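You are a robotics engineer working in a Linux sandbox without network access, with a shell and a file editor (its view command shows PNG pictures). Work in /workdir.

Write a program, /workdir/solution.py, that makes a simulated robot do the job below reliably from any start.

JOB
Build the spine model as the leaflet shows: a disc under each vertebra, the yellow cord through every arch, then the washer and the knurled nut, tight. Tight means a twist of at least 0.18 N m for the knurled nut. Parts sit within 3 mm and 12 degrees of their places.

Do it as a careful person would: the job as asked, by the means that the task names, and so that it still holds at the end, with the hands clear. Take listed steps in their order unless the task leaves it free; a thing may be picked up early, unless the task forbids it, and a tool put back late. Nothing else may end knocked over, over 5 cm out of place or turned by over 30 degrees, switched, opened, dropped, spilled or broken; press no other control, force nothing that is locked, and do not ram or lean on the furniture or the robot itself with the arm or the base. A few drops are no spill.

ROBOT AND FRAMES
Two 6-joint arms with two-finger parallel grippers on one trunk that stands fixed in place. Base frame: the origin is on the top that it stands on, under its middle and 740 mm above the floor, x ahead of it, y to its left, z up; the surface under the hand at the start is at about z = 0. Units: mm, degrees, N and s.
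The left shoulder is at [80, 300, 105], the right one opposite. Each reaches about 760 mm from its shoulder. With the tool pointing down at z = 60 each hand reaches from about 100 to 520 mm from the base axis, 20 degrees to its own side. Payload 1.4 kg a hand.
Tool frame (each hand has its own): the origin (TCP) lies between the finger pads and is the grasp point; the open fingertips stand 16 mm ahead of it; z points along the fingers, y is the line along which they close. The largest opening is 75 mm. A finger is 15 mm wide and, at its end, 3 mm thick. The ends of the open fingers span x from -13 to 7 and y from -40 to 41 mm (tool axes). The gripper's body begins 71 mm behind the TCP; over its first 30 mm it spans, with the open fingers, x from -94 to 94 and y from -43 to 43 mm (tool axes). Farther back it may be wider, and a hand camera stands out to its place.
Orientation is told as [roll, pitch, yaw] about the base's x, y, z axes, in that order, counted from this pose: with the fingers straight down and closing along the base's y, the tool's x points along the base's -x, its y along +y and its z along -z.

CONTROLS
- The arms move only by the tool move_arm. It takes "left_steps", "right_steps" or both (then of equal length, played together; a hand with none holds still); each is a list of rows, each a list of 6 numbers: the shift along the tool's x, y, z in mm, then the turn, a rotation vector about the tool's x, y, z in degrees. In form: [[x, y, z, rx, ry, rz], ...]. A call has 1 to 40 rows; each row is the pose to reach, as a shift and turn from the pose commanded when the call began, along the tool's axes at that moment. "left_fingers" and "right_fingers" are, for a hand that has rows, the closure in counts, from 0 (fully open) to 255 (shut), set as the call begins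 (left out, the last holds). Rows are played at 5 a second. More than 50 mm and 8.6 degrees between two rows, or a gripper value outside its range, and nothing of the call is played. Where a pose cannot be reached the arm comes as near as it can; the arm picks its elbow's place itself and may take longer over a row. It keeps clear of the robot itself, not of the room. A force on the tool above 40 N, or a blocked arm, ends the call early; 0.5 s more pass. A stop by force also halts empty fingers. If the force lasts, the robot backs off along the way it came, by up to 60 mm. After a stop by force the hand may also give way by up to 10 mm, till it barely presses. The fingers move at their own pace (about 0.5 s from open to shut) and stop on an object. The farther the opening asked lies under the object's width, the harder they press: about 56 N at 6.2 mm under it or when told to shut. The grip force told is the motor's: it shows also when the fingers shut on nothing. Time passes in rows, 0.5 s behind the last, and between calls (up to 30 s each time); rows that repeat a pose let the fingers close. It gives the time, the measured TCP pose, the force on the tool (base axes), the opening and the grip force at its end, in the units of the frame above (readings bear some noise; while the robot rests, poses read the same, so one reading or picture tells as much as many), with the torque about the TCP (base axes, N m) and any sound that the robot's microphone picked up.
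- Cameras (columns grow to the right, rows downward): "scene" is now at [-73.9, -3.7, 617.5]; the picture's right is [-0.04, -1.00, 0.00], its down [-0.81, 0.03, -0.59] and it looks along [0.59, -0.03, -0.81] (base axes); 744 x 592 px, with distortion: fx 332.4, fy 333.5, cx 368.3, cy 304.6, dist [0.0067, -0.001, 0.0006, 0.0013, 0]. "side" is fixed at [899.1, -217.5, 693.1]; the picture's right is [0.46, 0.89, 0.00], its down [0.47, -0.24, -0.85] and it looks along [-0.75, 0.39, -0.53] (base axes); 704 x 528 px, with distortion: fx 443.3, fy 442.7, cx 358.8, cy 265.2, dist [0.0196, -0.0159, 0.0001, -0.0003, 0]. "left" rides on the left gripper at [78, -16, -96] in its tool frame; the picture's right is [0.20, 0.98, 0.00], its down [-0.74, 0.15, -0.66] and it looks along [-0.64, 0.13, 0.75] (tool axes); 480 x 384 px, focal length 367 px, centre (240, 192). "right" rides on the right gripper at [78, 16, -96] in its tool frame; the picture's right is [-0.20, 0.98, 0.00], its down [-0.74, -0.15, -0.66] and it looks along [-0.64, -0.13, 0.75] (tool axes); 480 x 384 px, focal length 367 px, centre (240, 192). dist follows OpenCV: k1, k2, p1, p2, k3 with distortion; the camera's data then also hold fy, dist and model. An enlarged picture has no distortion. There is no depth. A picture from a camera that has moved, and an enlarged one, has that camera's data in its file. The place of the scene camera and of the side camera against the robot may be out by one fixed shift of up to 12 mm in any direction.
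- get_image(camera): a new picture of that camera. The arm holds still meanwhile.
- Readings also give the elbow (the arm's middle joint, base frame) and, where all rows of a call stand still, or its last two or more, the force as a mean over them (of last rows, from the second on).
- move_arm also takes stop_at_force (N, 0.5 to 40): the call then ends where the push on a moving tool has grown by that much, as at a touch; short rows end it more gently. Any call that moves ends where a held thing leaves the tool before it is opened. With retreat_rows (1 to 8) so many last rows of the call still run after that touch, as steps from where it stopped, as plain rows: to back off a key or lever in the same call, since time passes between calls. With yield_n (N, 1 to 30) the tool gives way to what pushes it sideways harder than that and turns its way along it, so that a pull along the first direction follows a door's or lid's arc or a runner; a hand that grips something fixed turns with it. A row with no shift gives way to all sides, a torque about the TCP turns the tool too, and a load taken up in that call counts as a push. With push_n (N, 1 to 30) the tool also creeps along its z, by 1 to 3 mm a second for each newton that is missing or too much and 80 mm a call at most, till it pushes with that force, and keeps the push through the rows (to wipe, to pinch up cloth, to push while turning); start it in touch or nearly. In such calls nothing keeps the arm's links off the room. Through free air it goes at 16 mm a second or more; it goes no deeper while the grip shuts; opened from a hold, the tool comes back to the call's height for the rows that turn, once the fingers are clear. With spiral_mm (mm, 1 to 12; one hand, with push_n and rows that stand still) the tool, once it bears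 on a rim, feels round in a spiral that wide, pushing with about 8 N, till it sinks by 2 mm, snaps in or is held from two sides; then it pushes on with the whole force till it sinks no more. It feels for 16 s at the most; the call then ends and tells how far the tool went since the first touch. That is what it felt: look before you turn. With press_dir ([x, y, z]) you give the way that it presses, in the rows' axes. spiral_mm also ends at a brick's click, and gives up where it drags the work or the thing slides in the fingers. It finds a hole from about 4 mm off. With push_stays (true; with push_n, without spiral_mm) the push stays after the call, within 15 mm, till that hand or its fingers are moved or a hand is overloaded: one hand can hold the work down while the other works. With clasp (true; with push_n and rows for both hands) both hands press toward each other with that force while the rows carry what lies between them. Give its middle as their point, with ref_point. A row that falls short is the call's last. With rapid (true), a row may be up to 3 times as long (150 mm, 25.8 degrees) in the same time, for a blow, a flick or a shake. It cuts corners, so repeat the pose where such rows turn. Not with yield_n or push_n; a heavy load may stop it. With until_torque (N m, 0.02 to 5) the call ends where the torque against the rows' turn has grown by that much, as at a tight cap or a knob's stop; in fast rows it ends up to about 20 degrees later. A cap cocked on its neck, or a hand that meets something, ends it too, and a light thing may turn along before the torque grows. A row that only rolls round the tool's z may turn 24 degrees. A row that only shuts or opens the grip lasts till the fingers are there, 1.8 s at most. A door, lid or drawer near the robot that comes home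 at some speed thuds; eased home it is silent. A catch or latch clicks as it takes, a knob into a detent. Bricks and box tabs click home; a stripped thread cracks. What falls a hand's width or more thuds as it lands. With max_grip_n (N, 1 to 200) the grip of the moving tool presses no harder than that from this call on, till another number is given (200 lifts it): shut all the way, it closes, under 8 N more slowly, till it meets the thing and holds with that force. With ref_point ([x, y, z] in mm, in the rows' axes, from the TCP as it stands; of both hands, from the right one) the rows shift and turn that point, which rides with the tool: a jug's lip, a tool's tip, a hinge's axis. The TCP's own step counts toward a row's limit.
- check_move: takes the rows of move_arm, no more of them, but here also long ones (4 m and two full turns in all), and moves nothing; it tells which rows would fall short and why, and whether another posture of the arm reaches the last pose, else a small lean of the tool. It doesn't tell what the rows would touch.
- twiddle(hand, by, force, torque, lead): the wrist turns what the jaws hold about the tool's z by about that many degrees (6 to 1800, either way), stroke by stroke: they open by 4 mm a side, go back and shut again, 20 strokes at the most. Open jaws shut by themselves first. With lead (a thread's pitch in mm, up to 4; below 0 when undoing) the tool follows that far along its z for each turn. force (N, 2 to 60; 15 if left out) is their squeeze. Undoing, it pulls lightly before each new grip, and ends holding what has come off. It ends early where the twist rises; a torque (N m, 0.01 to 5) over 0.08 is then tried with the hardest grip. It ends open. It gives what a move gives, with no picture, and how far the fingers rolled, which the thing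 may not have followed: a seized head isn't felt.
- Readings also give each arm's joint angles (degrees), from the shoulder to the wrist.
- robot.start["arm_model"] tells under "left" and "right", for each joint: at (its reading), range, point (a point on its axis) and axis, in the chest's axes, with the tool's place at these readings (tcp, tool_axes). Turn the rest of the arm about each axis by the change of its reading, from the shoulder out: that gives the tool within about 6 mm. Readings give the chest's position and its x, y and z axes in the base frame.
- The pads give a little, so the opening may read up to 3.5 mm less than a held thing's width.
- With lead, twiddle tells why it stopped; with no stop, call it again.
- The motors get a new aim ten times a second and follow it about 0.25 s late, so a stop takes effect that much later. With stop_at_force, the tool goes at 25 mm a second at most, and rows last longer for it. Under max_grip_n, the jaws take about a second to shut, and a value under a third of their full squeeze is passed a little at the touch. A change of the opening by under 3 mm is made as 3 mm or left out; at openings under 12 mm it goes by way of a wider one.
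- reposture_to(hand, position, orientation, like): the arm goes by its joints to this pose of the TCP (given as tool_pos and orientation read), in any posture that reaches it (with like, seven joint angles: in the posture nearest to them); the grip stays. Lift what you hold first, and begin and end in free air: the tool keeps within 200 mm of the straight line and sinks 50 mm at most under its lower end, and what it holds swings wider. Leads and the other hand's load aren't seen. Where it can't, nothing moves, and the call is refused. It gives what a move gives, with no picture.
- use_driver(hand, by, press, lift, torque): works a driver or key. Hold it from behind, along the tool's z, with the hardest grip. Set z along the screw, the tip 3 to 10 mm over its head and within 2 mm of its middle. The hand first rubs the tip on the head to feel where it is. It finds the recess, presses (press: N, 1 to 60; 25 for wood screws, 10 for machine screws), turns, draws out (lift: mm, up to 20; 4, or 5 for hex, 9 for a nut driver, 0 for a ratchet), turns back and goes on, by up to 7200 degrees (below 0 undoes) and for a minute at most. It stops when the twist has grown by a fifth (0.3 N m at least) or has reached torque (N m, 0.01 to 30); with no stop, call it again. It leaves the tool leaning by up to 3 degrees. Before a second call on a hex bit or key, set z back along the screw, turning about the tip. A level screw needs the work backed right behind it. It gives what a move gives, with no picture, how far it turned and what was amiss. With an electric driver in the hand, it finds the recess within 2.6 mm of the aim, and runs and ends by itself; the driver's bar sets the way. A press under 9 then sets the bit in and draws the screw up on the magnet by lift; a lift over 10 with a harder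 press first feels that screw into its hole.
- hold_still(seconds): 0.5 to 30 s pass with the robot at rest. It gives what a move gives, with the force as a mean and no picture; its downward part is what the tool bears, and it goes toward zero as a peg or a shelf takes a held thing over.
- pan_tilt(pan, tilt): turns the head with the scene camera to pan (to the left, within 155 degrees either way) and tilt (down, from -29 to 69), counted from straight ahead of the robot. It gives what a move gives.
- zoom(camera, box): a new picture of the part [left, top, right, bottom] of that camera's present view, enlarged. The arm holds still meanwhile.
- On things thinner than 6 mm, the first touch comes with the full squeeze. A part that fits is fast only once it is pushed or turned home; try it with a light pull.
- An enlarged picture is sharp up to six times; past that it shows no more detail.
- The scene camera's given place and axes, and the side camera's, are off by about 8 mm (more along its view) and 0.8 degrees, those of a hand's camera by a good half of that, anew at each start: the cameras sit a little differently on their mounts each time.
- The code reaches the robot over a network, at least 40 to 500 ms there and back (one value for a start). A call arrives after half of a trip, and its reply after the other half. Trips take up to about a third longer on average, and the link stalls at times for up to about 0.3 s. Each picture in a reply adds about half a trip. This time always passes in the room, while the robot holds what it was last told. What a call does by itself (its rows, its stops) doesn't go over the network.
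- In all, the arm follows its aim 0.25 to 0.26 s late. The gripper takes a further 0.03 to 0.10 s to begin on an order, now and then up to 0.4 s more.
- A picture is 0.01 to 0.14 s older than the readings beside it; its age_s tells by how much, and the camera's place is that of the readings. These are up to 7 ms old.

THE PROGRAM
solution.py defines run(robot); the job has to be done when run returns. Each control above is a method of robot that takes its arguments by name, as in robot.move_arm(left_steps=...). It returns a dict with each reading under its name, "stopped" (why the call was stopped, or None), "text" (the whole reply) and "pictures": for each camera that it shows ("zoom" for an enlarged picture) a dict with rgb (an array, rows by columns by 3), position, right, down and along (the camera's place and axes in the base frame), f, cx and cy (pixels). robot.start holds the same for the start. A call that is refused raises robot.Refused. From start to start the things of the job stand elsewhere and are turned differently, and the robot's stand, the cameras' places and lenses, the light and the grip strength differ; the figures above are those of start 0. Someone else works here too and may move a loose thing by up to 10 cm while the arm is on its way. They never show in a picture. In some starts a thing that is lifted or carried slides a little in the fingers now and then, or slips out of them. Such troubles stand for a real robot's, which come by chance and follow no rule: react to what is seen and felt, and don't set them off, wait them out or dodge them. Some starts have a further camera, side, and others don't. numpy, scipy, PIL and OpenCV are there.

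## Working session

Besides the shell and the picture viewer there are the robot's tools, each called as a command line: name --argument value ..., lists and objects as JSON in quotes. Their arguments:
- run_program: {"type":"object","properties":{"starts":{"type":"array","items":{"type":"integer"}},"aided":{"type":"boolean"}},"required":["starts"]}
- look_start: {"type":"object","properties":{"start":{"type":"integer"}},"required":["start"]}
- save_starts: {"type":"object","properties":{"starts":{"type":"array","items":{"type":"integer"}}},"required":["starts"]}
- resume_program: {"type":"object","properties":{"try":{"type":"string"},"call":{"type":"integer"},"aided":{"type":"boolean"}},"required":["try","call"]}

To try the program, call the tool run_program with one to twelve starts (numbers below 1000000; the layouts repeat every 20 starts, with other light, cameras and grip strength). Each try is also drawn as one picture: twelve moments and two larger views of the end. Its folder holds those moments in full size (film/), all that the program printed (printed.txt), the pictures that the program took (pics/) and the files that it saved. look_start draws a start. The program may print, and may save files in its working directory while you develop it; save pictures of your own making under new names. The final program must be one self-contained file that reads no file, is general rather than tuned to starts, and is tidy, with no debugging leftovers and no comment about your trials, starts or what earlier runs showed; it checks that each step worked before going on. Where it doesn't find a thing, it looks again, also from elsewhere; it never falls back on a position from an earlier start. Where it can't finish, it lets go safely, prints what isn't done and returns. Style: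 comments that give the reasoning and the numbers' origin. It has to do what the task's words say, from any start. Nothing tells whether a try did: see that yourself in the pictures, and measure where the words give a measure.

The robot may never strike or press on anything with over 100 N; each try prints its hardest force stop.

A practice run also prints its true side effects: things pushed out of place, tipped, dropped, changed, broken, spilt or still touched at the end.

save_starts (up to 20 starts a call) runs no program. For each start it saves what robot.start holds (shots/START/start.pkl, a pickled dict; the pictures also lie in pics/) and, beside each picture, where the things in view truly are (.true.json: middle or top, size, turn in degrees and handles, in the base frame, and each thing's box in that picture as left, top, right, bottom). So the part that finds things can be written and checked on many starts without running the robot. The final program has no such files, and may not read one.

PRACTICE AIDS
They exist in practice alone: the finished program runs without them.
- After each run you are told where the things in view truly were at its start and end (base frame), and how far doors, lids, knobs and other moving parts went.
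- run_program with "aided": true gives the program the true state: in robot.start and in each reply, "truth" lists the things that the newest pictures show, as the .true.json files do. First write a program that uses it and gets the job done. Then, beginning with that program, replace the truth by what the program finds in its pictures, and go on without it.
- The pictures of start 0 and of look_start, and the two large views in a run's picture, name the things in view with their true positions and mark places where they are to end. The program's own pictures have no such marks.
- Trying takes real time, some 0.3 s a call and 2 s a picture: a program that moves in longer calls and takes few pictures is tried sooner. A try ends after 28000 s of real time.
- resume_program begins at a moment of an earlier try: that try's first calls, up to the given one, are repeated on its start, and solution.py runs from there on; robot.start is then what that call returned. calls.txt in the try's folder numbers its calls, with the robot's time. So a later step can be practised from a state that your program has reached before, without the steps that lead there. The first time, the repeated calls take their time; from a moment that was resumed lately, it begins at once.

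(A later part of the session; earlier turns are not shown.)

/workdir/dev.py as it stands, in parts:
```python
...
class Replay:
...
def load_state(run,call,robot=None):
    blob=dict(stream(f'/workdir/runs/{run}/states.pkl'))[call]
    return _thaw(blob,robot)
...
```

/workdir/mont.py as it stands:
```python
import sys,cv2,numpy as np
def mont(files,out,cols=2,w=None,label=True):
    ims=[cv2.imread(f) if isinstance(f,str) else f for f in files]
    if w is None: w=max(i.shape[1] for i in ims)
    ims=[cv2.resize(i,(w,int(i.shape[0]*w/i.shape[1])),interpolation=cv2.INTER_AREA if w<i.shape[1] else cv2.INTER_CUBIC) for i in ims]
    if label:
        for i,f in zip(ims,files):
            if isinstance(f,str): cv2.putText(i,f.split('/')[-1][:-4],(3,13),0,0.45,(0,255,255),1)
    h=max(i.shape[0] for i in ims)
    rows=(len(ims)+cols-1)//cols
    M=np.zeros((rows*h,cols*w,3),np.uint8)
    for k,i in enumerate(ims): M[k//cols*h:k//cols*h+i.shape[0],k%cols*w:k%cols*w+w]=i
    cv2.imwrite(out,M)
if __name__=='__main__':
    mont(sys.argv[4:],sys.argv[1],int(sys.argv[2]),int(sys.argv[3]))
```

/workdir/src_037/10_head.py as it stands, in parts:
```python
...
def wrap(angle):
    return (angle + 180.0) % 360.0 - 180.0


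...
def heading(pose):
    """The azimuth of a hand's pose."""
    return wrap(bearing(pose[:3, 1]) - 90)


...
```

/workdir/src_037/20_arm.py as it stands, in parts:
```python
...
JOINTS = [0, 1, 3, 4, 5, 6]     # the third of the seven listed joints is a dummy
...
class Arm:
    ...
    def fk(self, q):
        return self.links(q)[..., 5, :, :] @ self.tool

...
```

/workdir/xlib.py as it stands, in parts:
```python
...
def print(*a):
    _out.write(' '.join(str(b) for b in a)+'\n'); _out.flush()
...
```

run_program --starts '[100,101,102,104,107,109,110,113,114,116,117,118]'

```text
start 100: the program ran to its end; ended at 1396 s after 662 calls; force stops 0; side effects: none; picture: runs/037_start100/film.png
truly, at the start (base frame, mm): spine stand middle [293.0, 81.0, 129.0], turned -85.0 degrees; spinal disc middle [226.0, 195.0, 14.0], turned -85.0 degrees; purple vertebra middle [418.0, -161.0, 22.0], turned 91.0 degrees; spinal disc middle [321.0, 309.0, 14.0], turned -85.0 degrees; blue vertebra middle [357.0, 207.0, 22.0], turned -95.0 degrees; spinal disc middle [529.0, 340.0, 4.0], turned -108.0 degrees; green vertebra middle [256.0, -63.0, 22.0], turned -80.0 degrees; spinal disc middle [223.0, -161.0, 14.0], turned -85.0 degrees; orange vertebra middle [225.0, 284.0, 22.0], turned -93.0 degrees; spinal disc middle [316.0, -186.0, 14.0], turned -105.0 degrees; red vertebra middle [364.0, -38.0, 22.0], turned -91.0 degrees; thick washer middle [445.0, 237.0, 12.0], turned 64.0 degrees; knurled nut middle [425.0, 100.0, 18.0], turned -105.0 degrees; muscle stimulator middle [318.0, -301.0, 59.0], turned 4.0 degrees; green lead middle [453.0, -380.0, 13.0]; electrotherapy board middle [453.0, -383.0, 5.0], turned 4.0 degrees
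truly, at the end (base frame, mm): spine stand middle [286.0, 75.0, 129.0], turned -95.0 degrees; spinal disc middle [273.0, 76.0, 76.0], turned -142.0 degrees; purple vertebra middle [300.0, 71.0, 91.0], turned -101.0 degrees; spinal disc middle [273.0, 76.0, 138.0], turned -112.0 degrees; blue vertebra middle [300.0, 73.0, 122.0], turned -94.0 degrees; spinal disc middle [273.0, 76.0, 200.0], turned -116.0 degrees; green vertebra middle [300.0, 74.0, 153.0], turned -94.0 degrees; spinal disc middle [273.0, 76.0, 107.0], turned -56.0 degrees; orange vertebra middle [299.0, 72.0, 184.0], turned -98.0 degrees; spinal disc middle [273.0, 76.0, 169.0], turned -32.0 degrees; red vertebra middle [299.0, 73.0, 215.0], turned -97.0 degrees; thick washer middle [273.0, 76.0, 229.0], turned -11.0 degrees; knurled nut middle [274.0, 76.0, 238.0], turned 166.0 degrees; red plug middle [230.0, -488.0, 17.0], turned 94.0 degrees; black plug middle [228.0, -457.0, 17.0], turned 98.0 degrees; blue plug middle [232.0, -518.0, 17.0], turned 96.0 degrees

start 101: the program ran to its end; ended at 1182 s after 645 calls; force stops 0; side effects: none; picture: runs/037_start101/film.png
truly, at the start (base frame, mm): spine stand middle [349.0, -18.0, 129.0], turned -85.0 degrees; spinal disc middle [281.0, 96.0, 14.0], turned -85.0 degrees; purple vertebra middle [477.0, -218.0, 22.0], turned -75.0 degrees; spinal disc middle [376.0, 210.0, 14.0], turned -85.0 degrees; blue vertebra middle [412.0, 108.0, 22.0], turned -95.0 degrees; spinal disc middle [452.0, 207.0, 14.0], turned -85.0 degrees; green vertebra middle [273.0, -156.0, 22.0], turned 176.0 degrees; spinal disc middle [289.0, -289.0, 14.0], turned 172.0 degrees; orange vertebra middle [248.0, 187.0, 22.0], turned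 20.0 degrees; spinal disc middle [368.0, -249.0, 14.0], turned -85.0 degrees; red vertebra middle [420.0, -137.0, 22.0], turned -91.0 degrees; thick washer middle [475.0, 69.0, 12.0], turned -85.0 degrees; knurled nut middle [502.0, -103.0, 18.0], turned -77.0 degrees; muscle stimulator middle [375.0, -382.0, 59.0], turned 5.0 degrees; blue shorts middle [517.0, 439.0, 33.0], its own corners (two of the hem, then the upper outer ends) [[568.0, 435.0, 1.0], [551.0, 553.0, 1.0], [442.0, 556.0, 5.0], [430.0, 405.0, 3.0]], the middle of its top edge [491.0, 515.0, 1.0], 19% lying open; green lead middle [513.0, -458.0, 13.0]
truly, at the end (base frame, mm): spine stand middle [347.0, -17.0, 129.0], turned -87.0 degrees; spinal disc middle [335.0, -18.0, 107.0], turned -72.0 degrees; purple vertebra middle [361.0, -17.0, 91.0], turned -87.0 degrees; spinal disc middle [335.0, -18.0, 138.0], turned -94.0 degrees; blue vertebra middle [361.0, -17.0, 122.0], turned -88.0 degrees; spinal disc middle [335.0, -18.0, 169.0], turned -104.0 degrees; green vertebra middle [362.0, -17.0, 153.0], turned -87.0 degrees; spinal disc middle [336.0, -18.0, 200.0], turned -107.0 degrees; orange vertebra middle [362.0, -18.0, 184.0], turned -88.0 degrees; spinal disc middle [335.0, -17.0, 76.0], turned -74.0 degrees; red vertebra middle [361.0, -17.0, 215.0], turned -88.0 degrees; thick washer middle [335.0, -19.0, 229.0], turned -131.0 degrees; knurled nut middle [335.0, -18.0, 238.0], turned -129.0 degrees; green plug middle [285.0, -479.0, 17.0], turned 96.0 degrees; yellow plug middle [288.0, -510.0, 17.0], turned 96.0 degrees; black plug middle [291.0, -541.0, 17.0], turned 99.0 degrees

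start 102: the program ran to its end; ended at 1265 s after 595 calls; force stops 0; side effects: none; picture: runs/037_start102/film.png
truly, at the start (base frame, mm): spine stand middle [315.0, 14.0, 129.0], turned -88.0 degrees; spinal disc middle [253.0, 131.0, 14.0], turned -88.0 degrees; purple vertebra middle [433.0, -192.0, 22.0], turned -78.0 degrees; spinal disc middle [353.0, 241.0, 14.0], turned -88.0 degrees; blue vertebra middle [384.0, 137.0, 22.0], turned -98.0 degrees; spinal disc middle [469.0, 290.0, 13.0], turned 131.0 degrees; green vertebra middle [270.0, -128.0, 22.0], turned -83.0 degrees; spinal disc middle [233.0, -225.0, 14.0], turned -88.0 degrees; orange vertebra middle [267.0, 243.0, 22.0], turned 178.0 degrees; spinal disc middle [293.0, -222.0, 14.0], turned 1.0 degrees; red vertebra middle [380.0, -108.0, 22.0], turned -94.0 degrees; thick washer middle [467.0, 180.0, 12.0], turned -17.0 degrees; knurled nut middle [482.0, -32.0, 18.0], turned -76.0 degrees; muscle stimulator middle [324.0, -351.0, 59.0], turned 2.0 degrees; green lead middle [457.0, -433.0, 13.0]; electrotherapy board middle [457.0, -436.0, 5.0], turned 2.0 degrees
truly, at the end (base frame, mm): spine stand middle [314.0, 15.0, 129.0], turned -88.0 degrees; spinal disc middle [303.0, 15.0, 107.0], turned -62.0 degrees; purple vertebra middle [328.0, 14.0, 91.0], turned -91.0 degrees; spinal disc middle [302.0, 14.0, 138.0], turned -105.0 degrees; blue vertebra middle [328.0, 15.0, 122.0], turned -87.0 degrees; spinal disc middle [303.0, 14.0, 200.0], turned 30.0 degrees; green vertebra middle [329.0, 15.0, 153.0], turned -89.0 degrees; spinal disc middle [302.0, 14.0, 76.0], turned -27.0 degrees; orange vertebra middle [328.0, 15.0, 184.0], turned -88.0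 degrees; spinal disc middle [302.0, 14.0, 169.0], turned 65.0 degrees; red vertebra middle [328.0, 14.0, 215.0], turned -90.0 degrees; thick washer middle [302.0, 14.0, 229.0], turned -149.0 degrees; knurled nut middle [302.0, 14.0, 238.0], turned -141.0 degrees; yellow plug middle [230.0, -475.0, 17.0], turned 93.0 degrees; black plug middle [231.0, -505.0, 17.0], turned 96.0 degrees; green plug middle [229.0, -444.0, 17.0], turned 93.0 degrees

start 104: the program ran to its end; ended at 1333 s after 645 calls; force stops 0; side effects: none; picture: runs/037_start104/film.png
truly, at the start (base frame, mm): spine stand middle [266.0, 10.0, 129.0], turned 97.0 degrees; spinal disc middle [258.0, 130.0, 14.0], turned 72.0 degrees; purple vertebra middle [456.0, -201.0, 22.0], turned -79.0 degrees; spinal disc middle [375.0, 265.0, 14.0], turned 116.0 degrees; blue vertebra middle [418.0, 129.0, 22.0], turned -99.0 degrees; spinal disc middle [454.0, 248.0, 14.0], turned -89.0 degrees; green vertebra middle [247.0, -144.0, 21.0], turned 90.0 degrees; spinal disc middle [255.0, -228.0, 14.0], turned -89.0 degrees; orange vertebra middle [274.0, 260.0, 22.0], turned 1.0 degrees; spinal disc middle [345.0, -224.0, 14.0], turned -89.0 degrees; red vertebra middle [405.0, -116.0, 22.0], turned -95.0 degrees; thick washer middle [477.0, 84.0, 12.0], turned -89.0 degrees; knurled nut middle [507.0, -43.0, 18.0], turned -146.0 degrees; muscle stimulator middle [341.0, -357.0, 59.0], turned 1.0 degrees; electrotherapy board middle [472.0, -446.0, 5.0], turned 1.0 degrees; suction unit middle [601.0, -354.0, 59.0], turned 1.0 degrees
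truly, at the end (base frame, mm): spine stand middle [265.0, 8.0, 129.0], turned 97.0 degrees; spinal disc middle [277.0, 10.0, 76.0], turned 125.0 degrees; purple vertebra middle [251.0, 9.0, 91.0], turned 92.0 degrees; spinal disc middle [278.0, 10.0, 138.0], turned 125.0 degrees; blue vertebra middle [251.0, 9.0, 122.0], turned 92.0 degrees; spinal disc middle [278.0, 10.0, 200.0], turned -110.0 degrees; green vertebra middle [251.0, 9.0, 153.0], turned 92.0 degrees; spinal disc middle [278.0, 10.0, 169.0], turned -63.0 degrees; orange vertebra middle [251.0, 9.0, 184.0], turned 91.0 degrees; spinal disc middle [278.0, 10.0, 107.0], turned -65.0 degrees; red vertebra middle [251.0, 9.0, 215.0], turned 91.0 degrees; thick washer middle [278.0, 10.0, 229.0], turned -142.0 degrees; knurled nut middle [277.0, 9.0, 238.0], turned 158.0 degrees; yellow plug middle [244.0, -477.0, 17.0], turned 91.0 degrees; black plug middle [244.0, -508.0, 17.0], turned 94.0 degrees; green plug middle [243.0, -446.0, 17.0], turned 91.0 degrees

start 107: the program ran to its end; ended at 1154 s after 621 calls; force stops 0; side effects: none; picture: runs/037_start107/film.png
truly, at the start (base frame, mm): spine stand middle [323.0, 6.0, 129.0], turned -89.0 degrees; spinal disc middle [264.0, 125.0, 14.0], turned -89.0 degrees; purple vertebra middle [436.0, -202.0, 22.0], turned -79.0 degrees; spinal disc middle [367.0, 232.0, 14.0], turned -89.0 degrees; blue vertebra middle [395.0, 128.0, 22.0], turned -99.0 degrees; spinal disc middle [496.0, 272.0, 11.0], turned 47.0 degrees; green vertebra middle [275.0, -134.0, 22.0], turned -84.0 degrees; spinal disc middle [247.0, -261.0, 14.0], turned 175.0 degrees; orange vertebra middle [268.0, 214.0, 22.0], turned -97.0 degrees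; spinal disc middle [326.0, -255.0, 14.0], turned 58.0 degrees; red vertebra middle [385.0, -117.0, 22.0], turned -95.0 degrees; thick washer middle [485.0, 199.0, 12.0], turned 174.0 degrees; knurled nut middle [467.0, 0.0, 18.0], turned 130.0 degrees; muscle stimulator middle [327.0, -372.0, 59.0], turned 1.0 degrees; green lead middle [459.0, -456.0, 13.0]; blue shorts middle [522.0, 438.0, 33.0], its own corners (two of the hem, then the upper outer ends) [[573.0, 431.0, 1.0], [564.0, 550.0, 1.0], [455.0, 560.0, 5.0], [433.0, 410.0, 3.0]], the middle of its top edge [502.0, 516.0, 1.0], 19% lying open
truly, at the end (base frame, mm): spine stand middle [322.0, 7.0, 129.0], turned -91.0 degrees; spinal disc middle [309.0, 7.0, 76.0], turned -54.0 degrees; purple vertebra middle [336.0, 6.0, 91.0], turned -93.0 degrees; spinal disc middle [309.0, 7.0, 107.0], turned -110.0 degrees; blue vertebra middle [336.0, 7.0, 122.0], turned -90.0 degrees; spinal disc middle [310.0, 7.0, 138.0], turned -46.0 degrees; green vertebra middle [337.0, 6.0, 153.0], turned -91.0 degrees; spinal disc middle [309.0, 7.0, 200.0], turned -92.0 degrees; orange vertebra middle [336.0, 7.0, 184.0], turned -90.0 degrees; spinal disc middle [310.0, 7.0, 169.0], turned 131.0 degrees; red vertebra middle [336.0, 6.0, 215.0], turned -92.0 degrees; thick washer middle [309.0, 6.0, 229.0], turned 123.0 degrees; knurled nut middle [310.0, 7.0, 238.0], turned 38.0 degrees; yellow plug middle [231.0, -493.0, 17.0], turned 92.0 degrees; green plug middle [230.0, -462.0, 17.0], turned 92.0 degrees; black plug middle [232.0, -524.0, 17.0], turned 95.0 degrees

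start 109: the program ran to its end; ended at 1162 s after 580 calls; force stops 0; side effects: none; picture: runs/037_start109/film.png
truly, at the start (base frame, mm): spine stand middle [317.0, -2.0, 129.0], turned -86.0 degrees; spinal disc middle [261.0, 96.0, 14.0], turned 180.0 degrees; purple vertebra middle [441.0, -204.0, 22.0], turned -76.0 degrees; spinal disc middle [345.0, 269.0, 14.0], turned 85.0 degrees; blue vertebra middle [383.0, 123.0, 22.0], turned -96.0 degrees; spinal disc middle [544.0, 287.0, 4.0], turned 119.0 degrees; green vertebra middle [277.0, -145.0, 22.0], turned -81.0 degrees; spinal disc middle [242.0, -243.0, 14.0], turned -86.0 degrees; orange vertebra middle [254.0, 265.0, 22.0], turned 1.0 degrees; spinal disc middle [316.0, -251.0, 14.0], turned -103.0 degrees; red vertebra middle [386.0, -122.0, 22.0], turned -92.0 degrees; thick washer middle [445.0, 82.0, 12.0], turned -86.0 degrees; knurled nut middle [453.0, 21.0, 18.0], turned -61.0 degrees; muscle stimulator middle [337.0, -365.0, 59.0], turned 3.0 degrees; electrotherapy board middle [472.0, -448.0, 5.0], turned 3.0 degrees; blue shorts middle [509.0, 450.0, 33.0], its own corners (two of the hem, then the upper outer ends) [[561.0, 444.0, 1.0], [548.0, 563.0, 1.0], [439.0, 570.0, 5.0], [421.0, 420.0, 3.0]], the middle of its top edge [487.0, 528.0, 1.0], 19% lying open
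truly, at the end (base frame, mm): spine stand middle [318.0, -2.0, 129.0], turned -86.0 degrees; spinal disc middle [306.0, -3.0, 107.0], turned -149.0 degrees; purple vertebra middle [333.0, -2.0, 91.0], turned -87.0 degrees; spinal disc middle [306.0, -4.0, 138.0], turned 74.0 degrees; blue vertebra middle [332.0, 1.0, 122.0], turned -82.0 degrees; spinal disc middle [306.0, -3.0, 200.0], turned 74.0 degrees; green vertebra middle [332.0, -1.0, 153.0], turned -86.0 degrees; spinal disc middle [306.0, -3.0, 76.0], turned -10.0 degrees; orange vertebra middle [332.0, -2.0, 184.0], turned -87.0 degrees; spinal disc middle [306.0, -3.0, 169.0], turned -35.0 degrees; red vertebra middle [332.0, -2.0, 215.0], turned -87.0 degrees; thick washer middle [305.0, -3.0, 229.0], turned -140.0 degrees; knurled nut middle [306.0, -3.0, 238.0], turned -158.0 degrees; red plug middle [248.0, -551.0, 17.0], turned 94.0 degrees; blue plug middle [250.0, -582.0, 17.0], turned 95.0 degrees; muscle stimulator middle [337.0, -365.0, 59.0], turned 3.0 degrees

start 110: the program ran to its end; ended at 1103 s after 580 calls; force stops 0; side effects: none; picture: runs/037_start110/film.png
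truly, at the start (base frame, mm): spine stand middle [330.0, -18.0, 129.0], turned -93.0 degrees; spinal disc middle [291.0, 115.0, 14.0], turned -76.0 degrees; purple vertebra middle [427.0, -234.0, 22.0], turned -83.0 degrees; spinal disc middle [393.0, 222.0, 14.0], turned -131.0 degrees; blue vertebra middle [412.0, 98.0, 22.0], turned -103.0 degrees; spinal disc middle [488.0, 207.0, 14.0], turned -158.0 degrees; green vertebra middle [272.0, -154.0, 22.0], turned -88.0 degrees; spinal disc middle [252.0, -250.0, 14.0], turned -161.0 degrees; orange vertebra middle [259.0, 249.0, 24.0], turned 173.0 degrees; spinal disc middle [328.0, -286.0, 14.0], turned -70.0 degrees; red vertebra middle [383.0, -146.0, 22.0], turned -99.0 degrees; thick washer middle [554.0, 217.0, 2.0], turned 56.0 degrees; knurled nut middle [487.0, -77.0, 18.0], turned -70.0 degrees; muscle stimulator middle [302.0, -382.0, 59.0], turned -3.0 degrees; suction unit middle [562.0, -397.0, 59.0], turned -3.0 degrees; electrotherapy board middle [427.0, -479.0, 5.0], turned -3.0 degrees
truly, at the end (base frame, mm): spine stand middle [330.0, -18.0, 129.0], turned -95.0 degrees; spinal disc middle [318.0, -18.0, 107.0], turned -83.0 degrees; purple vertebra middle [344.0, -20.0, 91.0], turned -95.0 degrees; spinal disc middle [318.0, -17.0, 138.0], turned 155.0 degrees; blue vertebra middle [344.0, -20.0, 122.0], turned -95.0 degrees; spinal disc middle [317.0, -17.0, 169.0], turned 157.0 degrees; green vertebra middle [344.0, -20.0, 153.0], turned -96.0 degrees; spinal disc middle [317.0, -17.0, 76.0], turned -83.0 degrees; orange vertebra middle [343.0, -19.0, 184.0], turned -95.0 degrees; spinal disc middle [318.0, -18.0, 200.0], turned 23.0 degrees; red vertebra middle [344.0, -20.0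, 215.0], turned -96.0 degrees; thick washer middle [317.0, -17.0, 229.0], turned 17.0 degrees; knurled nut middle [318.0, -17.0, 238.0], turned -136.0 degrees; green plug middle [199.0, -464.0, 17.0], turned 87.0 degrees; yellow plug middle [197.0, -495.0, 17.0], turned 87.0 degrees; muscle stimulator middle [302.0, -382.0, 59.0], turned -3.0 degrees

start 113: the program ran to its end; ended at 1347 s after 645 calls; force stops 0; side effects: none; picture: runs/037_start113/film.png
truly, at the start (base frame, mm): spine stand middle [345.0, 12.0, 129.0], turned -89.0 degrees; spinal disc middle [270.0, 113.0, 14.0], turned -82.0 degrees; purple vertebra middle [458.0, -196.0, 22.0], turned -79.0 degrees; spinal disc middle [367.0, 285.0, 13.0], turned 69.0 degrees; blue vertebra middle [417.0, 134.0, 22.0], turned -99.0 degrees; spinal disc middle [624.0, 286.0, 4.0], turned 112.0 degrees; green vertebra middle [297.0, -128.0, 22.0], turned -84.0 degrees; spinal disc middle [286.0, -225.0, 14.0], turned -21.0 degrees; orange vertebra middle [269.0, 253.0, 22.0], turned -147.0 degrees; spinal disc middle [361.0, -256.0, 14.0], turned 76.0 degrees; red vertebra middle [407.0, -112.0, 22.0], turned -95.0 degrees; thick washer middle [477.0, 89.0, 12.0], turned -89.0 degrees; knurled nut middle [500.0, -60.0, 18.0], turned 157.0 degrees; muscle stimulator middle [344.0, -353.0, 59.0], turned 1.0 degrees; electrotherapy board middle [476.0, -441.0, 5.0], turned 1.0 degrees; yellow lead middle [476.0, -470.0, 13.0]
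truly, at the end (base frame, mm): spine stand middle [341.0, 13.0, 129.0], turned -94.0 degrees; spinal disc middle [329.0, 14.0, 107.0], turned -67.0 degrees; purple vertebra middle [356.0, 11.0, 91.0], turned -96.0 degrees; spinal disc middle [329.0, 14.0, 138.0], turned 24.0 degrees; blue vertebra middle [356.0, 12.0, 122.0], turned -92.0 degrees; spinal disc middle [329.0, 13.0, 200.0], turned 67.0 degrees; green vertebra middle [356.0, 12.0, 153.0], turned -93.0 degrees; spinal disc middle [330.0, 13.0, 76.0], turned 24.0 degrees; orange vertebra middle [356.0, 9.0, 184.0], turned -99.0 degrees; spinal disc middle [329.0, 13.0, 169.0], turned 175.0 degrees; red vertebra middle [355.0, 10.0, 215.0], turned -98.0 degrees; thick washer middle [329.0, 13.0, 229.0], turned -134.0 degrees; knurled nut middle [329.0, 14.0, 238.0], turned 52.0 degrees; black plug middle [248.0, -505.0, 17.0], turned 95.0 degrees; yellow plug middle [248.0, -474.0, 17.0], turned 91.0 degrees; red plug middle [249.0, -536.0, 17.0], turned 92.0 degrees

start 114: the program ran to its end; ended at 1346 s after 608 calls; force stops 0; side effects: none; picture: runs/037_start114/film.png
truly, at the start (base frame, mm): spine stand middle [316.0, 11.0, 129.0], turned -90.0 degrees; spinal disc middle [265.0, 157.0, 14.0], turned 108.0 degrees; purple vertebra middle [425.0, -199.0, 22.0], turned -80.0 degrees; spinal disc middle [354.0, 272.0, 14.0], turned -48.0 degrees; blue vertebra middle [390.0, 132.0, 22.0], turned -100.0 degrees; spinal disc middle [448.0, 249.0, 14.0], turned -122.0 degrees; green vertebra middle [265.0, -128.0, 22.0], turned -85.0 degrees; spinal disc middle [219.0, -236.0, 14.0], turned 170.0 degrees; orange vertebra middle [246.0, 298.0, 17.0], turned -54.0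 degrees; spinal disc middle [313.0, -221.0, 14.0], turned -90.0 degrees; red vertebra middle [375.0, -114.0, 22.0], turned -96.0 degrees; thick washer middle [496.0, 283.0, 2.0], turned 77.0 degrees; knurled nut middle [474.0, 12.0, 18.0], turned -23.0 degrees; muscle stimulator middle [308.0, -354.0, 59.0], turned 0.0 degrees; electrotherapy board middle [438.0, -444.0, 5.0], turned 0.0 degrees; suction unit middle [568.0, -354.0, 59.0], turned 0.0 degrees
truly, at the end (base frame, mm): spine stand middle [316.0, 11.0, 129.0], turned -90.0 degrees; spinal disc middle [305.0, 11.0, 138.0], turned 72.0 degrees; purple vertebra middle [330.0, 10.0, 91.0], turned -93.0 degrees; spinal disc middle [304.0, 11.0, 169.0], turned -110.0 degrees; blue vertebra middle [331.0, 8.0, 122.0], turned -97.0 degrees; spinal disc middle [305.0, 11.0, 200.0], turned -152.0 degrees; green vertebra middle [331.0, 11.0, 153.0], turned -90.0 degrees; spinal disc middle [305.0, 12.0, 76.0], turned -128.0 degrees; orange vertebra middle [331.0, 11.0, 184.0], turned -90.0 degrees; spinal disc middle [304.0, 11.0, 107.0], turned -65.0 degrees; red vertebra middle [331.0, 8.0, 215.0], turned -95.0 degrees; thick washer middle [304.0, 11.0, 229.0], turned -40.0 degrees; knurled nut middle [304.0, 11.0, 238.0], turned -143.0 degrees; muscle stimulator middle [308.0, -354.0, 59.0], turned 0.0 degrees; yellow lead middle [437.0, -473.0, 13.0]; black lead middle [437.0, -503.0, 13.0]

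start 116: the program ran to its end; ended at 1056 s after 571 calls; force stops 0; side effects: none; picture: runs/037_start116/film.png
truly, at the start (base frame, mm): spine stand middle [353.0, -27.0, 129.0], turned -94.0 degrees; spinal disc middle [283.0, 90.0, 14.0], turned 156.0 degrees; purple vertebra middle [448.0, -244.0, 22.0], turned -84.0 degrees; spinal disc middle [416.0, 195.0, 14.0], turned -94.0 degrees; blue vertebra middle [435.0, 88.0, 22.0], turned -104.0 degrees; spinal disc middle [499.0, 198.0, 14.0], turned -160.0 degrees; green vertebra middle [293.0, -163.0, 22.0], turned -89.0 degrees; spinal disc middle [270.0, -283.0, 14.0], turned 177.0 degrees; orange vertebra middle [317.0, 185.0, 22.0], turned -102.0 degrees; spinal disc middle [335.0, -258.0, 14.0], turned -94.0 degrees; red vertebra middle [404.0, -155.0, 22.0], turned -100.0 degrees; thick washer middle [582.0, 203.0, 2.0], turned -99.0 degrees; knurled nut middle [477.0, -68.0, 18.0], turned 76.0 degrees; muscle stimulator middle [318.0, -375.0, 59.0], turned -4.0 degrees; suction unit middle [577.0, -395.0, 59.0], turned -4.0 degrees; electrotherapy board middle [441.0, -475.0, 5.0], turned -4.0 degrees
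truly, at the end (base frame, mm): spine stand middle [353.0, -27.0, 129.0], turned -94.0 degrees; spinal disc middle [341.0, -25.0, 76.0], turned 159.0 degrees; purple vertebra middle [367.0, -29.0, 91.0], turned -97.0 degrees; spinal disc middle [341.0, -26.0, 107.0], turned -113.0 degrees; blue vertebra middle [368.0, -29.0, 122.0], turned -96.0 degrees; spinal disc middle [342.0, -26.0, 138.0], turned -174.0 degrees; green vertebra middle [368.0, -29.0, 153.0], turned -97.0 degrees; spinal disc middle [341.0, -27.0, 200.0], turned -88.0 degrees; orange vertebra middle [368.0, -29.0, 184.0], turned -95.0 degrees; spinal disc middle [341.0, -26.0, 169.0], turned -43.0 degrees; red vertebra middle [368.0, -30.0, 215.0], turned -96.0 degrees; thick washer middle [341.0, -27.0, 229.0], turned -115.0 degrees; knurled nut middle [341.0, -26.0, 238.0], turned -3.0 degrees; muscle stimulator middle [318.0, -375.0, 59.0], turned -4.0 degrees; yellow lead middle [438.0, -504.0, 13.0]; black lead middle [436.0, -534.0, 13.0]

start 117: the program ran to its end; ended at 1272 s after 585 calls; force stops 0; side effects: none; picture: runs/037_start117/film.png
truly, at the start (base frame, mm): spine stand middle [310.0, 46.0, 129.0], turned -83.0 degrees; spinal disc middle [246.0, 191.0, 14.0], turned 142.0 degrees; purple vertebra middle [443.0, -150.0, 22.0], turned -73.0 degrees; spinal disc middle [331.0, 276.0, 14.0], turned -83.0 degrees; blue vertebra middle [369.0, 175.0, 22.0], turned -93.0 degrees; spinal disc middle [429.0, 310.0, 14.0], turned 53.0 degrees; green vertebra middle [251.0, -108.0, 22.0], turned 87.0 degrees; spinal disc middle [246.0, -198.0, 14.0], turned -83.0 degrees; orange vertebra middle [205.0, 300.0, 24.0], turned -129.0 degrees; spinal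 disc middle [335.0, -184.0, 14.0], turned -83.0 degrees; red vertebra middle [383.0, -70.0, 22.0], turned -89.0 degrees; thick washer middle [433.0, 137.0, 12.0], turned -83.0 degrees; knurled nut middle [481.0, -62.0, 18.0], turned -119.0 degrees; muscle stimulator middle [346.0, -317.0, 59.0], turned 7.0 degrees; electrotherapy board middle [485.0, -391.0, 5.0], turned 7.0 degrees; yellow lead middle [488.0, -420.0, 13.0]
truly, at the end (base frame, mm): spine stand middle [310.0, 46.0, 129.0], turned -84.0 degrees; spinal disc middle [297.0, 45.0, 76.0], turned 77.0 degrees; purple vertebra middle [323.0, 46.0, 91.0], turned -87.0 degrees; spinal disc middle [297.0, 45.0, 107.0], turned -135.0 degrees; blue vertebra middle [323.0, 50.0, 122.0], turned -79.0 degrees; spinal disc middle [297.0, 46.0, 200.0], turned 19.0 degrees; green vertebra middle [324.0, 47.0, 153.0], turned -87.0 degrees; spinal disc middle [297.0, 45.0, 138.0], turned 4.0 degrees; orange vertebra middle [324.0, 48.0, 184.0], turned -85.0 degrees; spinal disc middle [297.0, 45.0, 169.0], turned -47.0 degrees; red vertebra middle [324.0, 47.0, 215.0], turned -87.0 degrees; thick washer middle [297.0, 46.0, 229.0], turned -134.0 degrees; knurled nut middle [298.0, 45.0, 238.0], turned -173.0 degrees; black plug middle [265.0, -477.0, 17.0], turned 101.0 degrees; red plug middle [269.0, -508.0, 17.0], turned 97.0 degrees; yellow plug middle [262.0, -447.0, 17.0], turned 97.0 degrees

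start 118: the program ran to its end; ended at 1249 s after 573 calls; force stops 0; side effects: none; picture: runs/037_start118/film.png
truly, at the start (base frame, mm): spine stand middle [360.0, 63.0, 129.0], turned -97.0 degrees; spinal disc middle [317.0, 188.0, 14.0], turned -97.0 degrees; purple vertebra middle [469.0, -185.0, 22.0], turned 172.0 degrees; spinal disc middle [434.0, 281.0, 14.0], turned -97.0 degrees; blue vertebra middle [448.0, 174.0, 22.0], turned -107.0 degrees; spinal disc middle [532.0, 289.0, 14.0], turned 36.0 degrees; green vertebra middle [294.0, -70.0, 22.0], turned -92.0 degrees; spinal disc middle [242.0, -160.0, 14.0], turned -97.0 degrees; orange vertebra middle [331.0, 292.0, 22.0], turned -104.0 degrees; spinal disc middle [313.0, -162.0, 14.0], turned 92.0 degrees; red vertebra middle [405.0, -68.0, 22.0], turned -103.0 degrees; thick washer middle [501.0, 122.0, 12.0], turned -97.0 degrees; knurled nut middle [487.0, 41.0, 18.0], turned 177.0 degrees; muscle stimulator middle [312.0, -299.0, 59.0], turned -7.0 degrees; green lead middle [431.0, -401.0, 13.0]; electrotherapy board middle [430.0, -403.0, 5.0], turned -7.0 degrees
truly, at the end (base frame, mm): spine stand middle [360.0, 63.0, 129.0], turned -97.0 degrees; spinal disc middle [348.0, 64.0, 107.0], turned -114.0 degrees; purple vertebra middle [375.0, 60.0, 91.0], turned -99.0 degrees; spinal disc middle [348.0, 65.0, 169.0], turned -162.0 degrees; blue vertebra middle [374.0, 62.0, 122.0], turned -98.0 degrees; spinal disc middle [347.0, 64.0, 200.0], turned -11.0 degrees; green vertebra middle [374.0, 61.0, 153.0], turned -97.0 degrees; spinal disc middle [348.0, 64.0, 76.0], turned -65.0 degrees; orange vertebra middle [374.0, 61.0, 184.0], turned -98.0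 degrees; spinal disc middle [347.0, 64.0, 138.0], turned 165.0 degrees; red vertebra middle [374.0, 60.0, 215.0], turned -99.0 degrees; thick washer middle [347.0, 64.0, 229.0], turned -125.0 degrees; knurled nut middle [348.0, 64.0, 238.0], turned 137.0 degrees; blue plug middle [189.0, -499.0, 17.0], turned 86.0 degrees; red plug middle [193.0, -468.0, 17.0], turned 84.0 degrees; black plug middle [196.0, -437.0, 17.0], turned 87.0 degrees
```

```bash
cd /workdir; for r in runs/037_*; do echo "== $r $(tail -1 $r/out.txt) | $(cat $r/printed.txt | head -3)"; grep -E "TROUBLE|UNSURE|GAVE|shift " $r/out.txt | cut -c1-150; grep -E "\] stroke" $r/out.txt | tail -3 | awk '{printf "%s/%s/%s  ",$4,$5,$7}'; echo; done
```

```text
== runs/037_start100 [662 1396s] cpu 72.95 wall 7348.02 | 
[328 671s] TROUBLE the disc is not where it was
[336 680s] shift disc left 7.00 8.75 [-0.5  -0.07 -0.86] 0.00
244.42/127.47/0.00  116.95/127.80/0.00  -10.85/119.34/0.29  
== runs/037_start101 [645 1182s] cpu 66.16 wall 6834.01 | 
243.02/127.64/0.00  115.37/127.97/0.00  -12.60/120.61/0.30  
== runs/037_start102 [595 1264s] cpu 64.82 wall 6516.74 | 
[376 754s] TROUBLE the left arm stopped: stopped in row 11 (left hand): the held thing left the tool; the commanded pose is now the measured one
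242.70/127.77/0.00  114.93/127.88/0.00  -12.95/94.13/0.31  
== runs/037_start104 [645 1332s] cpu 81.32 wall 7344.00 | 
[68 141s] TROUBLE the disc is not where it was
[160 315s] UNSURE purple vertebra
238.22/127.99/0.00  110.23/127.99/0.00  -17.75/64.17/0.34  
== runs/037_start107 [621 1154s] cpu 67.38 wall 6664.79 | 
[106 187s] TROUBLE the right arm stopped: stopped in row 6 (right hand): the held thing left the tool; the commanded pose is now the measured one
244.03/127.47/0.00  116.56/128.02/0.00  -11.46/119.98/0.30  
== runs/037_start109 [580 1162s] cpu 63.99 wall 6021.92 | 
[271 509s] TROUBLE the orange vertebra is not where it was
242.21/127.84/0.00  114.36/127.24/0.00  -12.88/53.19/0.32  
== runs/037_start110 [580 1103s] cpu 62.61 wall 6025.05 | 
242.08/128.18/0.00  113.89/127.83/0.00  -13.94/79.73/0.36  
== runs/037_start113 [645 1346s] cpu 68.48 wall 7170.82 | 
[283 569s] TROUBLE the left arm stopped: stopped in row 10 (left hand): the held thing left the tool; the commanded pose is now the measured one
[320 644s] shift disc left 7.00 6.65 [-0.5  -0.07 -0.86] 0.00
238.02/128.22/0.00  109.80/127.81/0.00  -18.01/120.06/0.29  
== runs/037_start114 [608 1346s] cpu 68.97 wall 6593.95 | 
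[383 789s] TROUBLE the left arm stopped: stopped in row 4 (left hand): the held thing left the tool; the commanded pose is now the measured one
[438 899s] TROUBLE the left arm stopped: stopped in row 10 (left hand): the held thing left the tool; the commanded pose is now the measured one
243.16/128.36/0.00  114.79/127.68/0.00  -12.89/43.11/0.32  
== runs/037_start116 [571 1056s] cpu 63.89 wall 5444.42 | 
238.58/128.16/0.00  110.42/128.74/0.00  -18.32/35.75/0.31  
== runs/037_start117 [585 1272s] cpu 63.87 wall 6733.79 | 
242.93/127.85/0.00  115.08/127.67/0.00  -12.60/80.93/0.32  
== runs/037_start118 [573 1249s] cpu 69.22 wall 6395.31 | 
[395 780s] TROUBLE the nut is not where it was
[407 805s] TROUBLE the nut is not where it was
237.86/128.19/0.00  109.67/127.55/0.00  -17.88/39.38/0.35  
```

View /workdir/runs/037_start100/film.png

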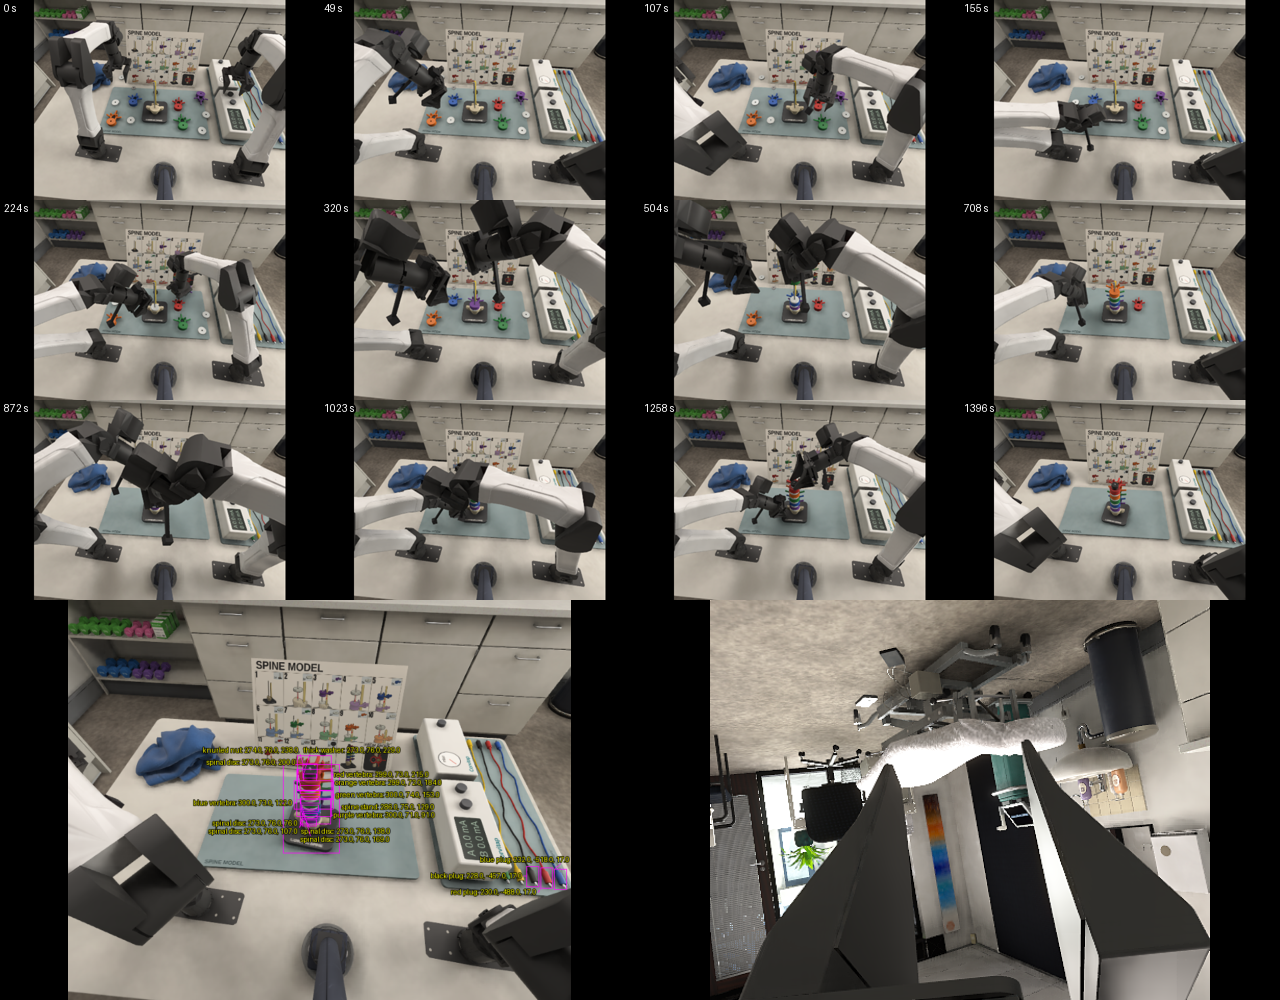

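```bash
cd /workdir && for r in runs/037_*; do echo "== $r"; grep -E "\] (tighten|steady)" $r/out.txt | cut -c1-260; done; cat t21.py
```

```text
== runs/037_start100
[486 976s] steady left [254.05 128.52  37.91] [ 0.23 -0.71 -0.67] [-2.38  0.79  1.54] 1.05 [0.1, -0.7, 14.3]
[649 1365s] tighten 0.02 [0.   0.09 0.18 0.12 0.12 0.06 0.11 0.21 0.21 0.28 0.31 0.28 0.29 0.27 0.28 0.19] 26.00 55.90
== runs/037_start101
[459 788s] steady right [296.33 -69.26  37.91] [ 0.38  0.64 -0.67] [-1.57 -0.07  2.53] 1.45 [-0.2, 0.3, 13.5]
[632 1155s] tighten 0.02 [ 0.    0.1  -0.22  0.23  0.3   0.23  0.31  0.29  0.32  0.28  0.23  0.3   0.3   0.22  0.11 -0.17  0.12  0.19] 25.40 45.00
== runs/037_start102
[448 884s] steady right [285.14 -32.64  37.91] [ 0.48  0.57 -0.67] [ 0.17 -2.05  0.91] 0.97 [-0.3, 0.9, 11.6]
[582 1234s] tighten 0.03 [ 0.    0.04 -0.04  0.11  0.17  0.18  0.26  0.28  0.29  0.31  0.31] 26.60 53.80
== runs/037_start104
[499 964s] steady left [297.86  70.46  37.91] [ 0.   -0.74 -0.67] [-0.83 -0.38  2.02] 1.02 [1.3, 0.4, 14.3]
[632 1301s] tighten 0.02 [0.   0.16 0.05 0.22 0.22 0.2  0.21 0.29 0.27 0.42] 25.20 42.80
== runs/037_start107
[453 777s] steady right [277.5  -47.51  37.91] [ 0.49  0.56 -0.67] [ 1.59 -1.9   2.  ] 1.32 [0.1, 0.5, 12.1]
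[608 1126s] tighten 0.02 [ 0.   -0.01  0.01  0.19  0.19  0.17  0.24  0.15  0.36  0.22  0.36  0.24  0.24  0.12 -0.07 -0.01] 25.20 50.80
== runs/037_start109
[444 817s] steady right [292.9  -41.44  37.91] [ 0.5   0.55 -0.67] [ 0.31 -0.14  2.78] 1.50 [-0.9, -0.5, 12.4]
[567 1132s] tighten 0.03 [ 0.    0.16 -0.03  0.19  0.31  0.26  0.32  0.33] 25.50 54.00
== runs/037_start110
[438 760s] steady right [284.08 -83.28  37.91] [ 0.38  0.64 -0.67] [-4.04  0.93  3.83] 0.92 [-1.2, -1.2, 12.3]
[567 1075s] tighten 0.04 [ 0.    0.11  0.04 -0.24  0.26  0.21  0.27  0.14  0.34  0.38] 25.40 54.00
== runs/037_start113
[454 901s] steady right [304.72 -36.71  37.91] [ 0.34  0.66 -0.67] [-1.94 -1.45  1.81] 0.77 [-1.6, -0.1, 12.4]
[632 1316s] tighten 0.04 [ 0.    0.08  0.16  0.27  0.25  0.24  0.23  0.27 -0.01  0.06  0.22  0.31  0.21  0.21  0.27  0.28  0.26  0.32  0.27] 25.80 52.40
== runs/037_start114
[482 980s] steady right [289.9  -45.93  37.91] [ 0.34  0.66 -0.67] [-1.22  0.96  1.79] 1.25 [1.7, 1.3, 12.9]
[595 1312s] tighten 0.02 [0.   0.07 0.29 0.27 0.31 0.34] 25.80 56.30
== runs/037_start116
[445 737s] steady right [322.75 -77.75  37.91] [ 0.42  0.61 -0.67] [-1.09 -1.56  1.22] 1.30 [0.4, -0.6, 12.7]
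[558 1027s] tighten 0.03 [0.   0.2  0.26 0.28 0.28 0.33] 25.40 55.80
== runs/037_start117
[443 900s] steady left [268.39 107.63  37.91] [ 0.39 -0.63 -0.67] [-1.7   0.59  3.13] 1.12 [0.4, -0.5, 12.2]
[572 1241s] tighten 0.00 [ 0.    0.14  0.17  0.21  0.18  0.15 -0.01 -0.07  0.33  0.31] 25.10 50.10
== runs/037_start118
[452 893s] steady right [318.49  13.16  37.91] [ 0.31  0.68 -0.67] [ 0.82 -0.62  0.15] 0.85 [-0.8, -1.9, 13.3]
[560 1215s] tighten 0.01 [0.   0.11 0.18 0.29 0.41] 25.00 53.00
import re,glob,sys,numpy as np
for d in sorted(glob.glob(f'runs/{sys.argv[1]}_*')):
    rel=[];rows=[]
    for l in open(d+'/out.txt'):
        if '] true ' not in l: continue
        m=re.findall(r"\('(.....)', \[[^\]]*\], (-?[\d.]+)",l); y={k:float(v) for k,v in m}
        tag=l.split('] true ')[1].split(' (')[0].strip()
        if len(y)<2: rows.append((tag,None)); continue
        a=y['stand']-y['d nut']
        if rel: a=rel[-1]+((a-rel[-1]+60)%360-60)
        rel.append(a); rows.append((tag,a-rel[0]))
    if not rows: continue
    k=next(i for i,r in enumerate(rows) if r[0].startswith('felt'))
    print(d[-7:],' '.join(f"{r[1]:.0f}" if r[1] is not None else '?' for r in rows[k-4:k]),'|',' '.join((f"{r[1]:.0f}" if r[1] is not None else '?')+(':'+r[0].split()[1].replace('0.','.') if r[0].startswith('felt') else '/') for r in rows[k:])[:700])
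```

```bash
cd /workdir && python3 t21.py 036 2>&1 | cut -c1-330 | head -40
```

```text
start80 1790 1916 2039 2161 | 2161:.01 2178:.11 2190:.19 2198:.24 2200:.18 2202:.30 2202:.16 2203:.14 2202:-.07 2207:.23 2210:.32 2215:.26 2218:.36 2222:.30 2222/
start83 1779 1896 2028 2144 | 2144:.02 2168:.15 2177:.15 2186:.13 2194:.26 2198:.25 2202:.28 2205:.31 2208:.32 2212:.36 2212/
start85 1875 2000 2120 2176 | 2176:.03 2189:.09 2203:.22 2210:.26 2214:.30 2218:.35 2222:.42 2222/
start86 1878 2013 2148 2175 | 2175:.02 2181:.03 2196:.23 2201:.22 2207:.22 2212:.22 2218:.33 2223:.27 2228:.36 2232:.40 2232/
start88 1838 1964 2085 2182 | 2182:.01 2199:.23 2204:.21 2209:.37 2214:.37 2214/
start91 1859 1992 2129 2172 | 2172:-.01 2186:.11 2189:.04 2198:.24 2202:.28 2207:.37 2207/
start92 1796 1928 2059 2167 | 2167:.02 2184:.22 2192:.23 2197:.21 2202:.20 2208:.26 2211:.26 2215:.28 2218:.27 2222:.32 2226:.35 2226/
start94 1793 1922 2047 2166 | 2166:.00 2181:.15 2190:.18 2197:.18 2204:.18 2209:.25 2209:.14 2209:.02 2216:.27 2221:.39 2221/
start95 1827 1953 2069 2175 | 2175:.03 2191:.18 2200:.06 2241:.02 2251:.39 2252:.36 2252/
start97 1771 1898 2021 2146 | 2146:.04 2163:.09 2178:.18 2187:.15 2197:.22 2203:.24 2209:.23 2214:.29 2217:.27 2220:.30 2222:.32 2222:.21 2223:.27 2223:.04 2227:.18 2227/ 2227:.02 2227:.14 2228:.15 2227:.06 2227:-.04 2227:.35 2230:.30 2230/
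start99 1779 1912 2044 2172 | 2172:-.01 2188:.11 2199:.17 2206:.14 2213:.36 2216:.33 2216/
```

```bash
cd /workdir && ls runs/037_start102; sed -n 372,379p runs/037_start102/calls.txt | cut -c1-250; grep -nE "fetch nut|seated nut" runs/037_start102/out.txt; grep -A14 "fetch nut" runs/037_start102/out.txt | grep -v trim | cut -c1-200
```

```text
calls.txt
film
film.png
out.txt
pics
printed.txt
replay.pkl
shown.pkl
solution.py
states.pkl
372 743.1 s move_arm
373 745.1 s move_arm
374 750.2 s move_arm
375 753.2 s move_arm
376 754.2 s reposture_to
377 756.0 s move_arm
378 760.6 s move_arm
379 761.6 s move_arm
431:[412 814s] fetch nut right 1.25 [485.72 -11.64   9.16] az 30.00 above 21.26
458:[438 863s] seated nut 0.58 [-0.81 -1.76 -1.76] [ 0.    0.   -3.28]
[412 814s] fetch nut right 1.25 [485.72 -11.64   9.16] az 30.00 above 21.26
[415 821s] look nut 0.77 [488.55  -9.68   8.67] [ 2.83  1.96 -0.49] 0.80 0.00
[418 826s] arrived [-0.35 -0.68 -0.76]
[419 829s] gripped 26.20 27.40 21.30 [ 1.16  0.53 -0.58]
[422 839s] checkpoint
[425 842s] seen left 0.84 [1.11 4.83 2.04] [0. 0. 0.]
[427 844s] seen left 0.60 [-0.01  2.1   1.75] [-0. -0.  0.]
```

```bash
cd /workdir && cat > t24.py <<'EOF'
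from dev import *
import re
# start: nut yaw start, stand yaw start, nut yaw end, stand yaw end
T={100:(-105,-85,166,-95),101:(-77,-85,-129,-87),102:(-76,-88,-141,-88),104:(-146,97,158,97),107:(130,-89,38,-91),109:(-61,-86,-158,-86),110:(-70,-93,-136,-95),113:(157,-89,52,-94),114:(-23,-90,-143,-90),116:(76,-94,-3,-94),117:(-119,-83,-173,-84),118:(177,-97,137,-97)}
for s,(n0,s0,n1,s1) in T.items():
    run=f'037_start{s}'; L=open(f'runs/{run}/out.txt').read().splitlines()
    k=max(i for i,l in enumerate(L) if 'fetch nut' in l); name=L[k].split()[4]
    num=lambda l:int(l[1:].split()[0])
    g=num(next(l for l in L[k:] if '] gripped' in l)); low=num([l for l in L[k:] if '] lower' in l][-1])
    ck=num([l for l in L if 'checkpoint' in l][-1])
    R=Replay(run); J=load_state(run,ck,R); arm=[a for a in J.arms if a.name==name][0]
    calls=[c for c in R.calls if 'refused' not in c[2]]
    h=[heading(arm.fk(np.array(calls[c][2][name+'_joint angles'])[JOINTS]+arm.offset)) for c in (g,low)]
    placed=n0+h[1]-h[0]
    print(s,name,'turned',round(2160+wrap((s1-n1)-(s0-placed))))
EOF
python3 t24.py
```

```text
100 left turned 2234
101 right turned 2215
102 right turned 2240
104 right turned 2222
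107 left turned 2233
109 left turned 2239
110 right turned 2221
113 right turned 2263
114 left turned 2229
116 right turned 2226
117 right turned 2231
118 right turned 2204
```

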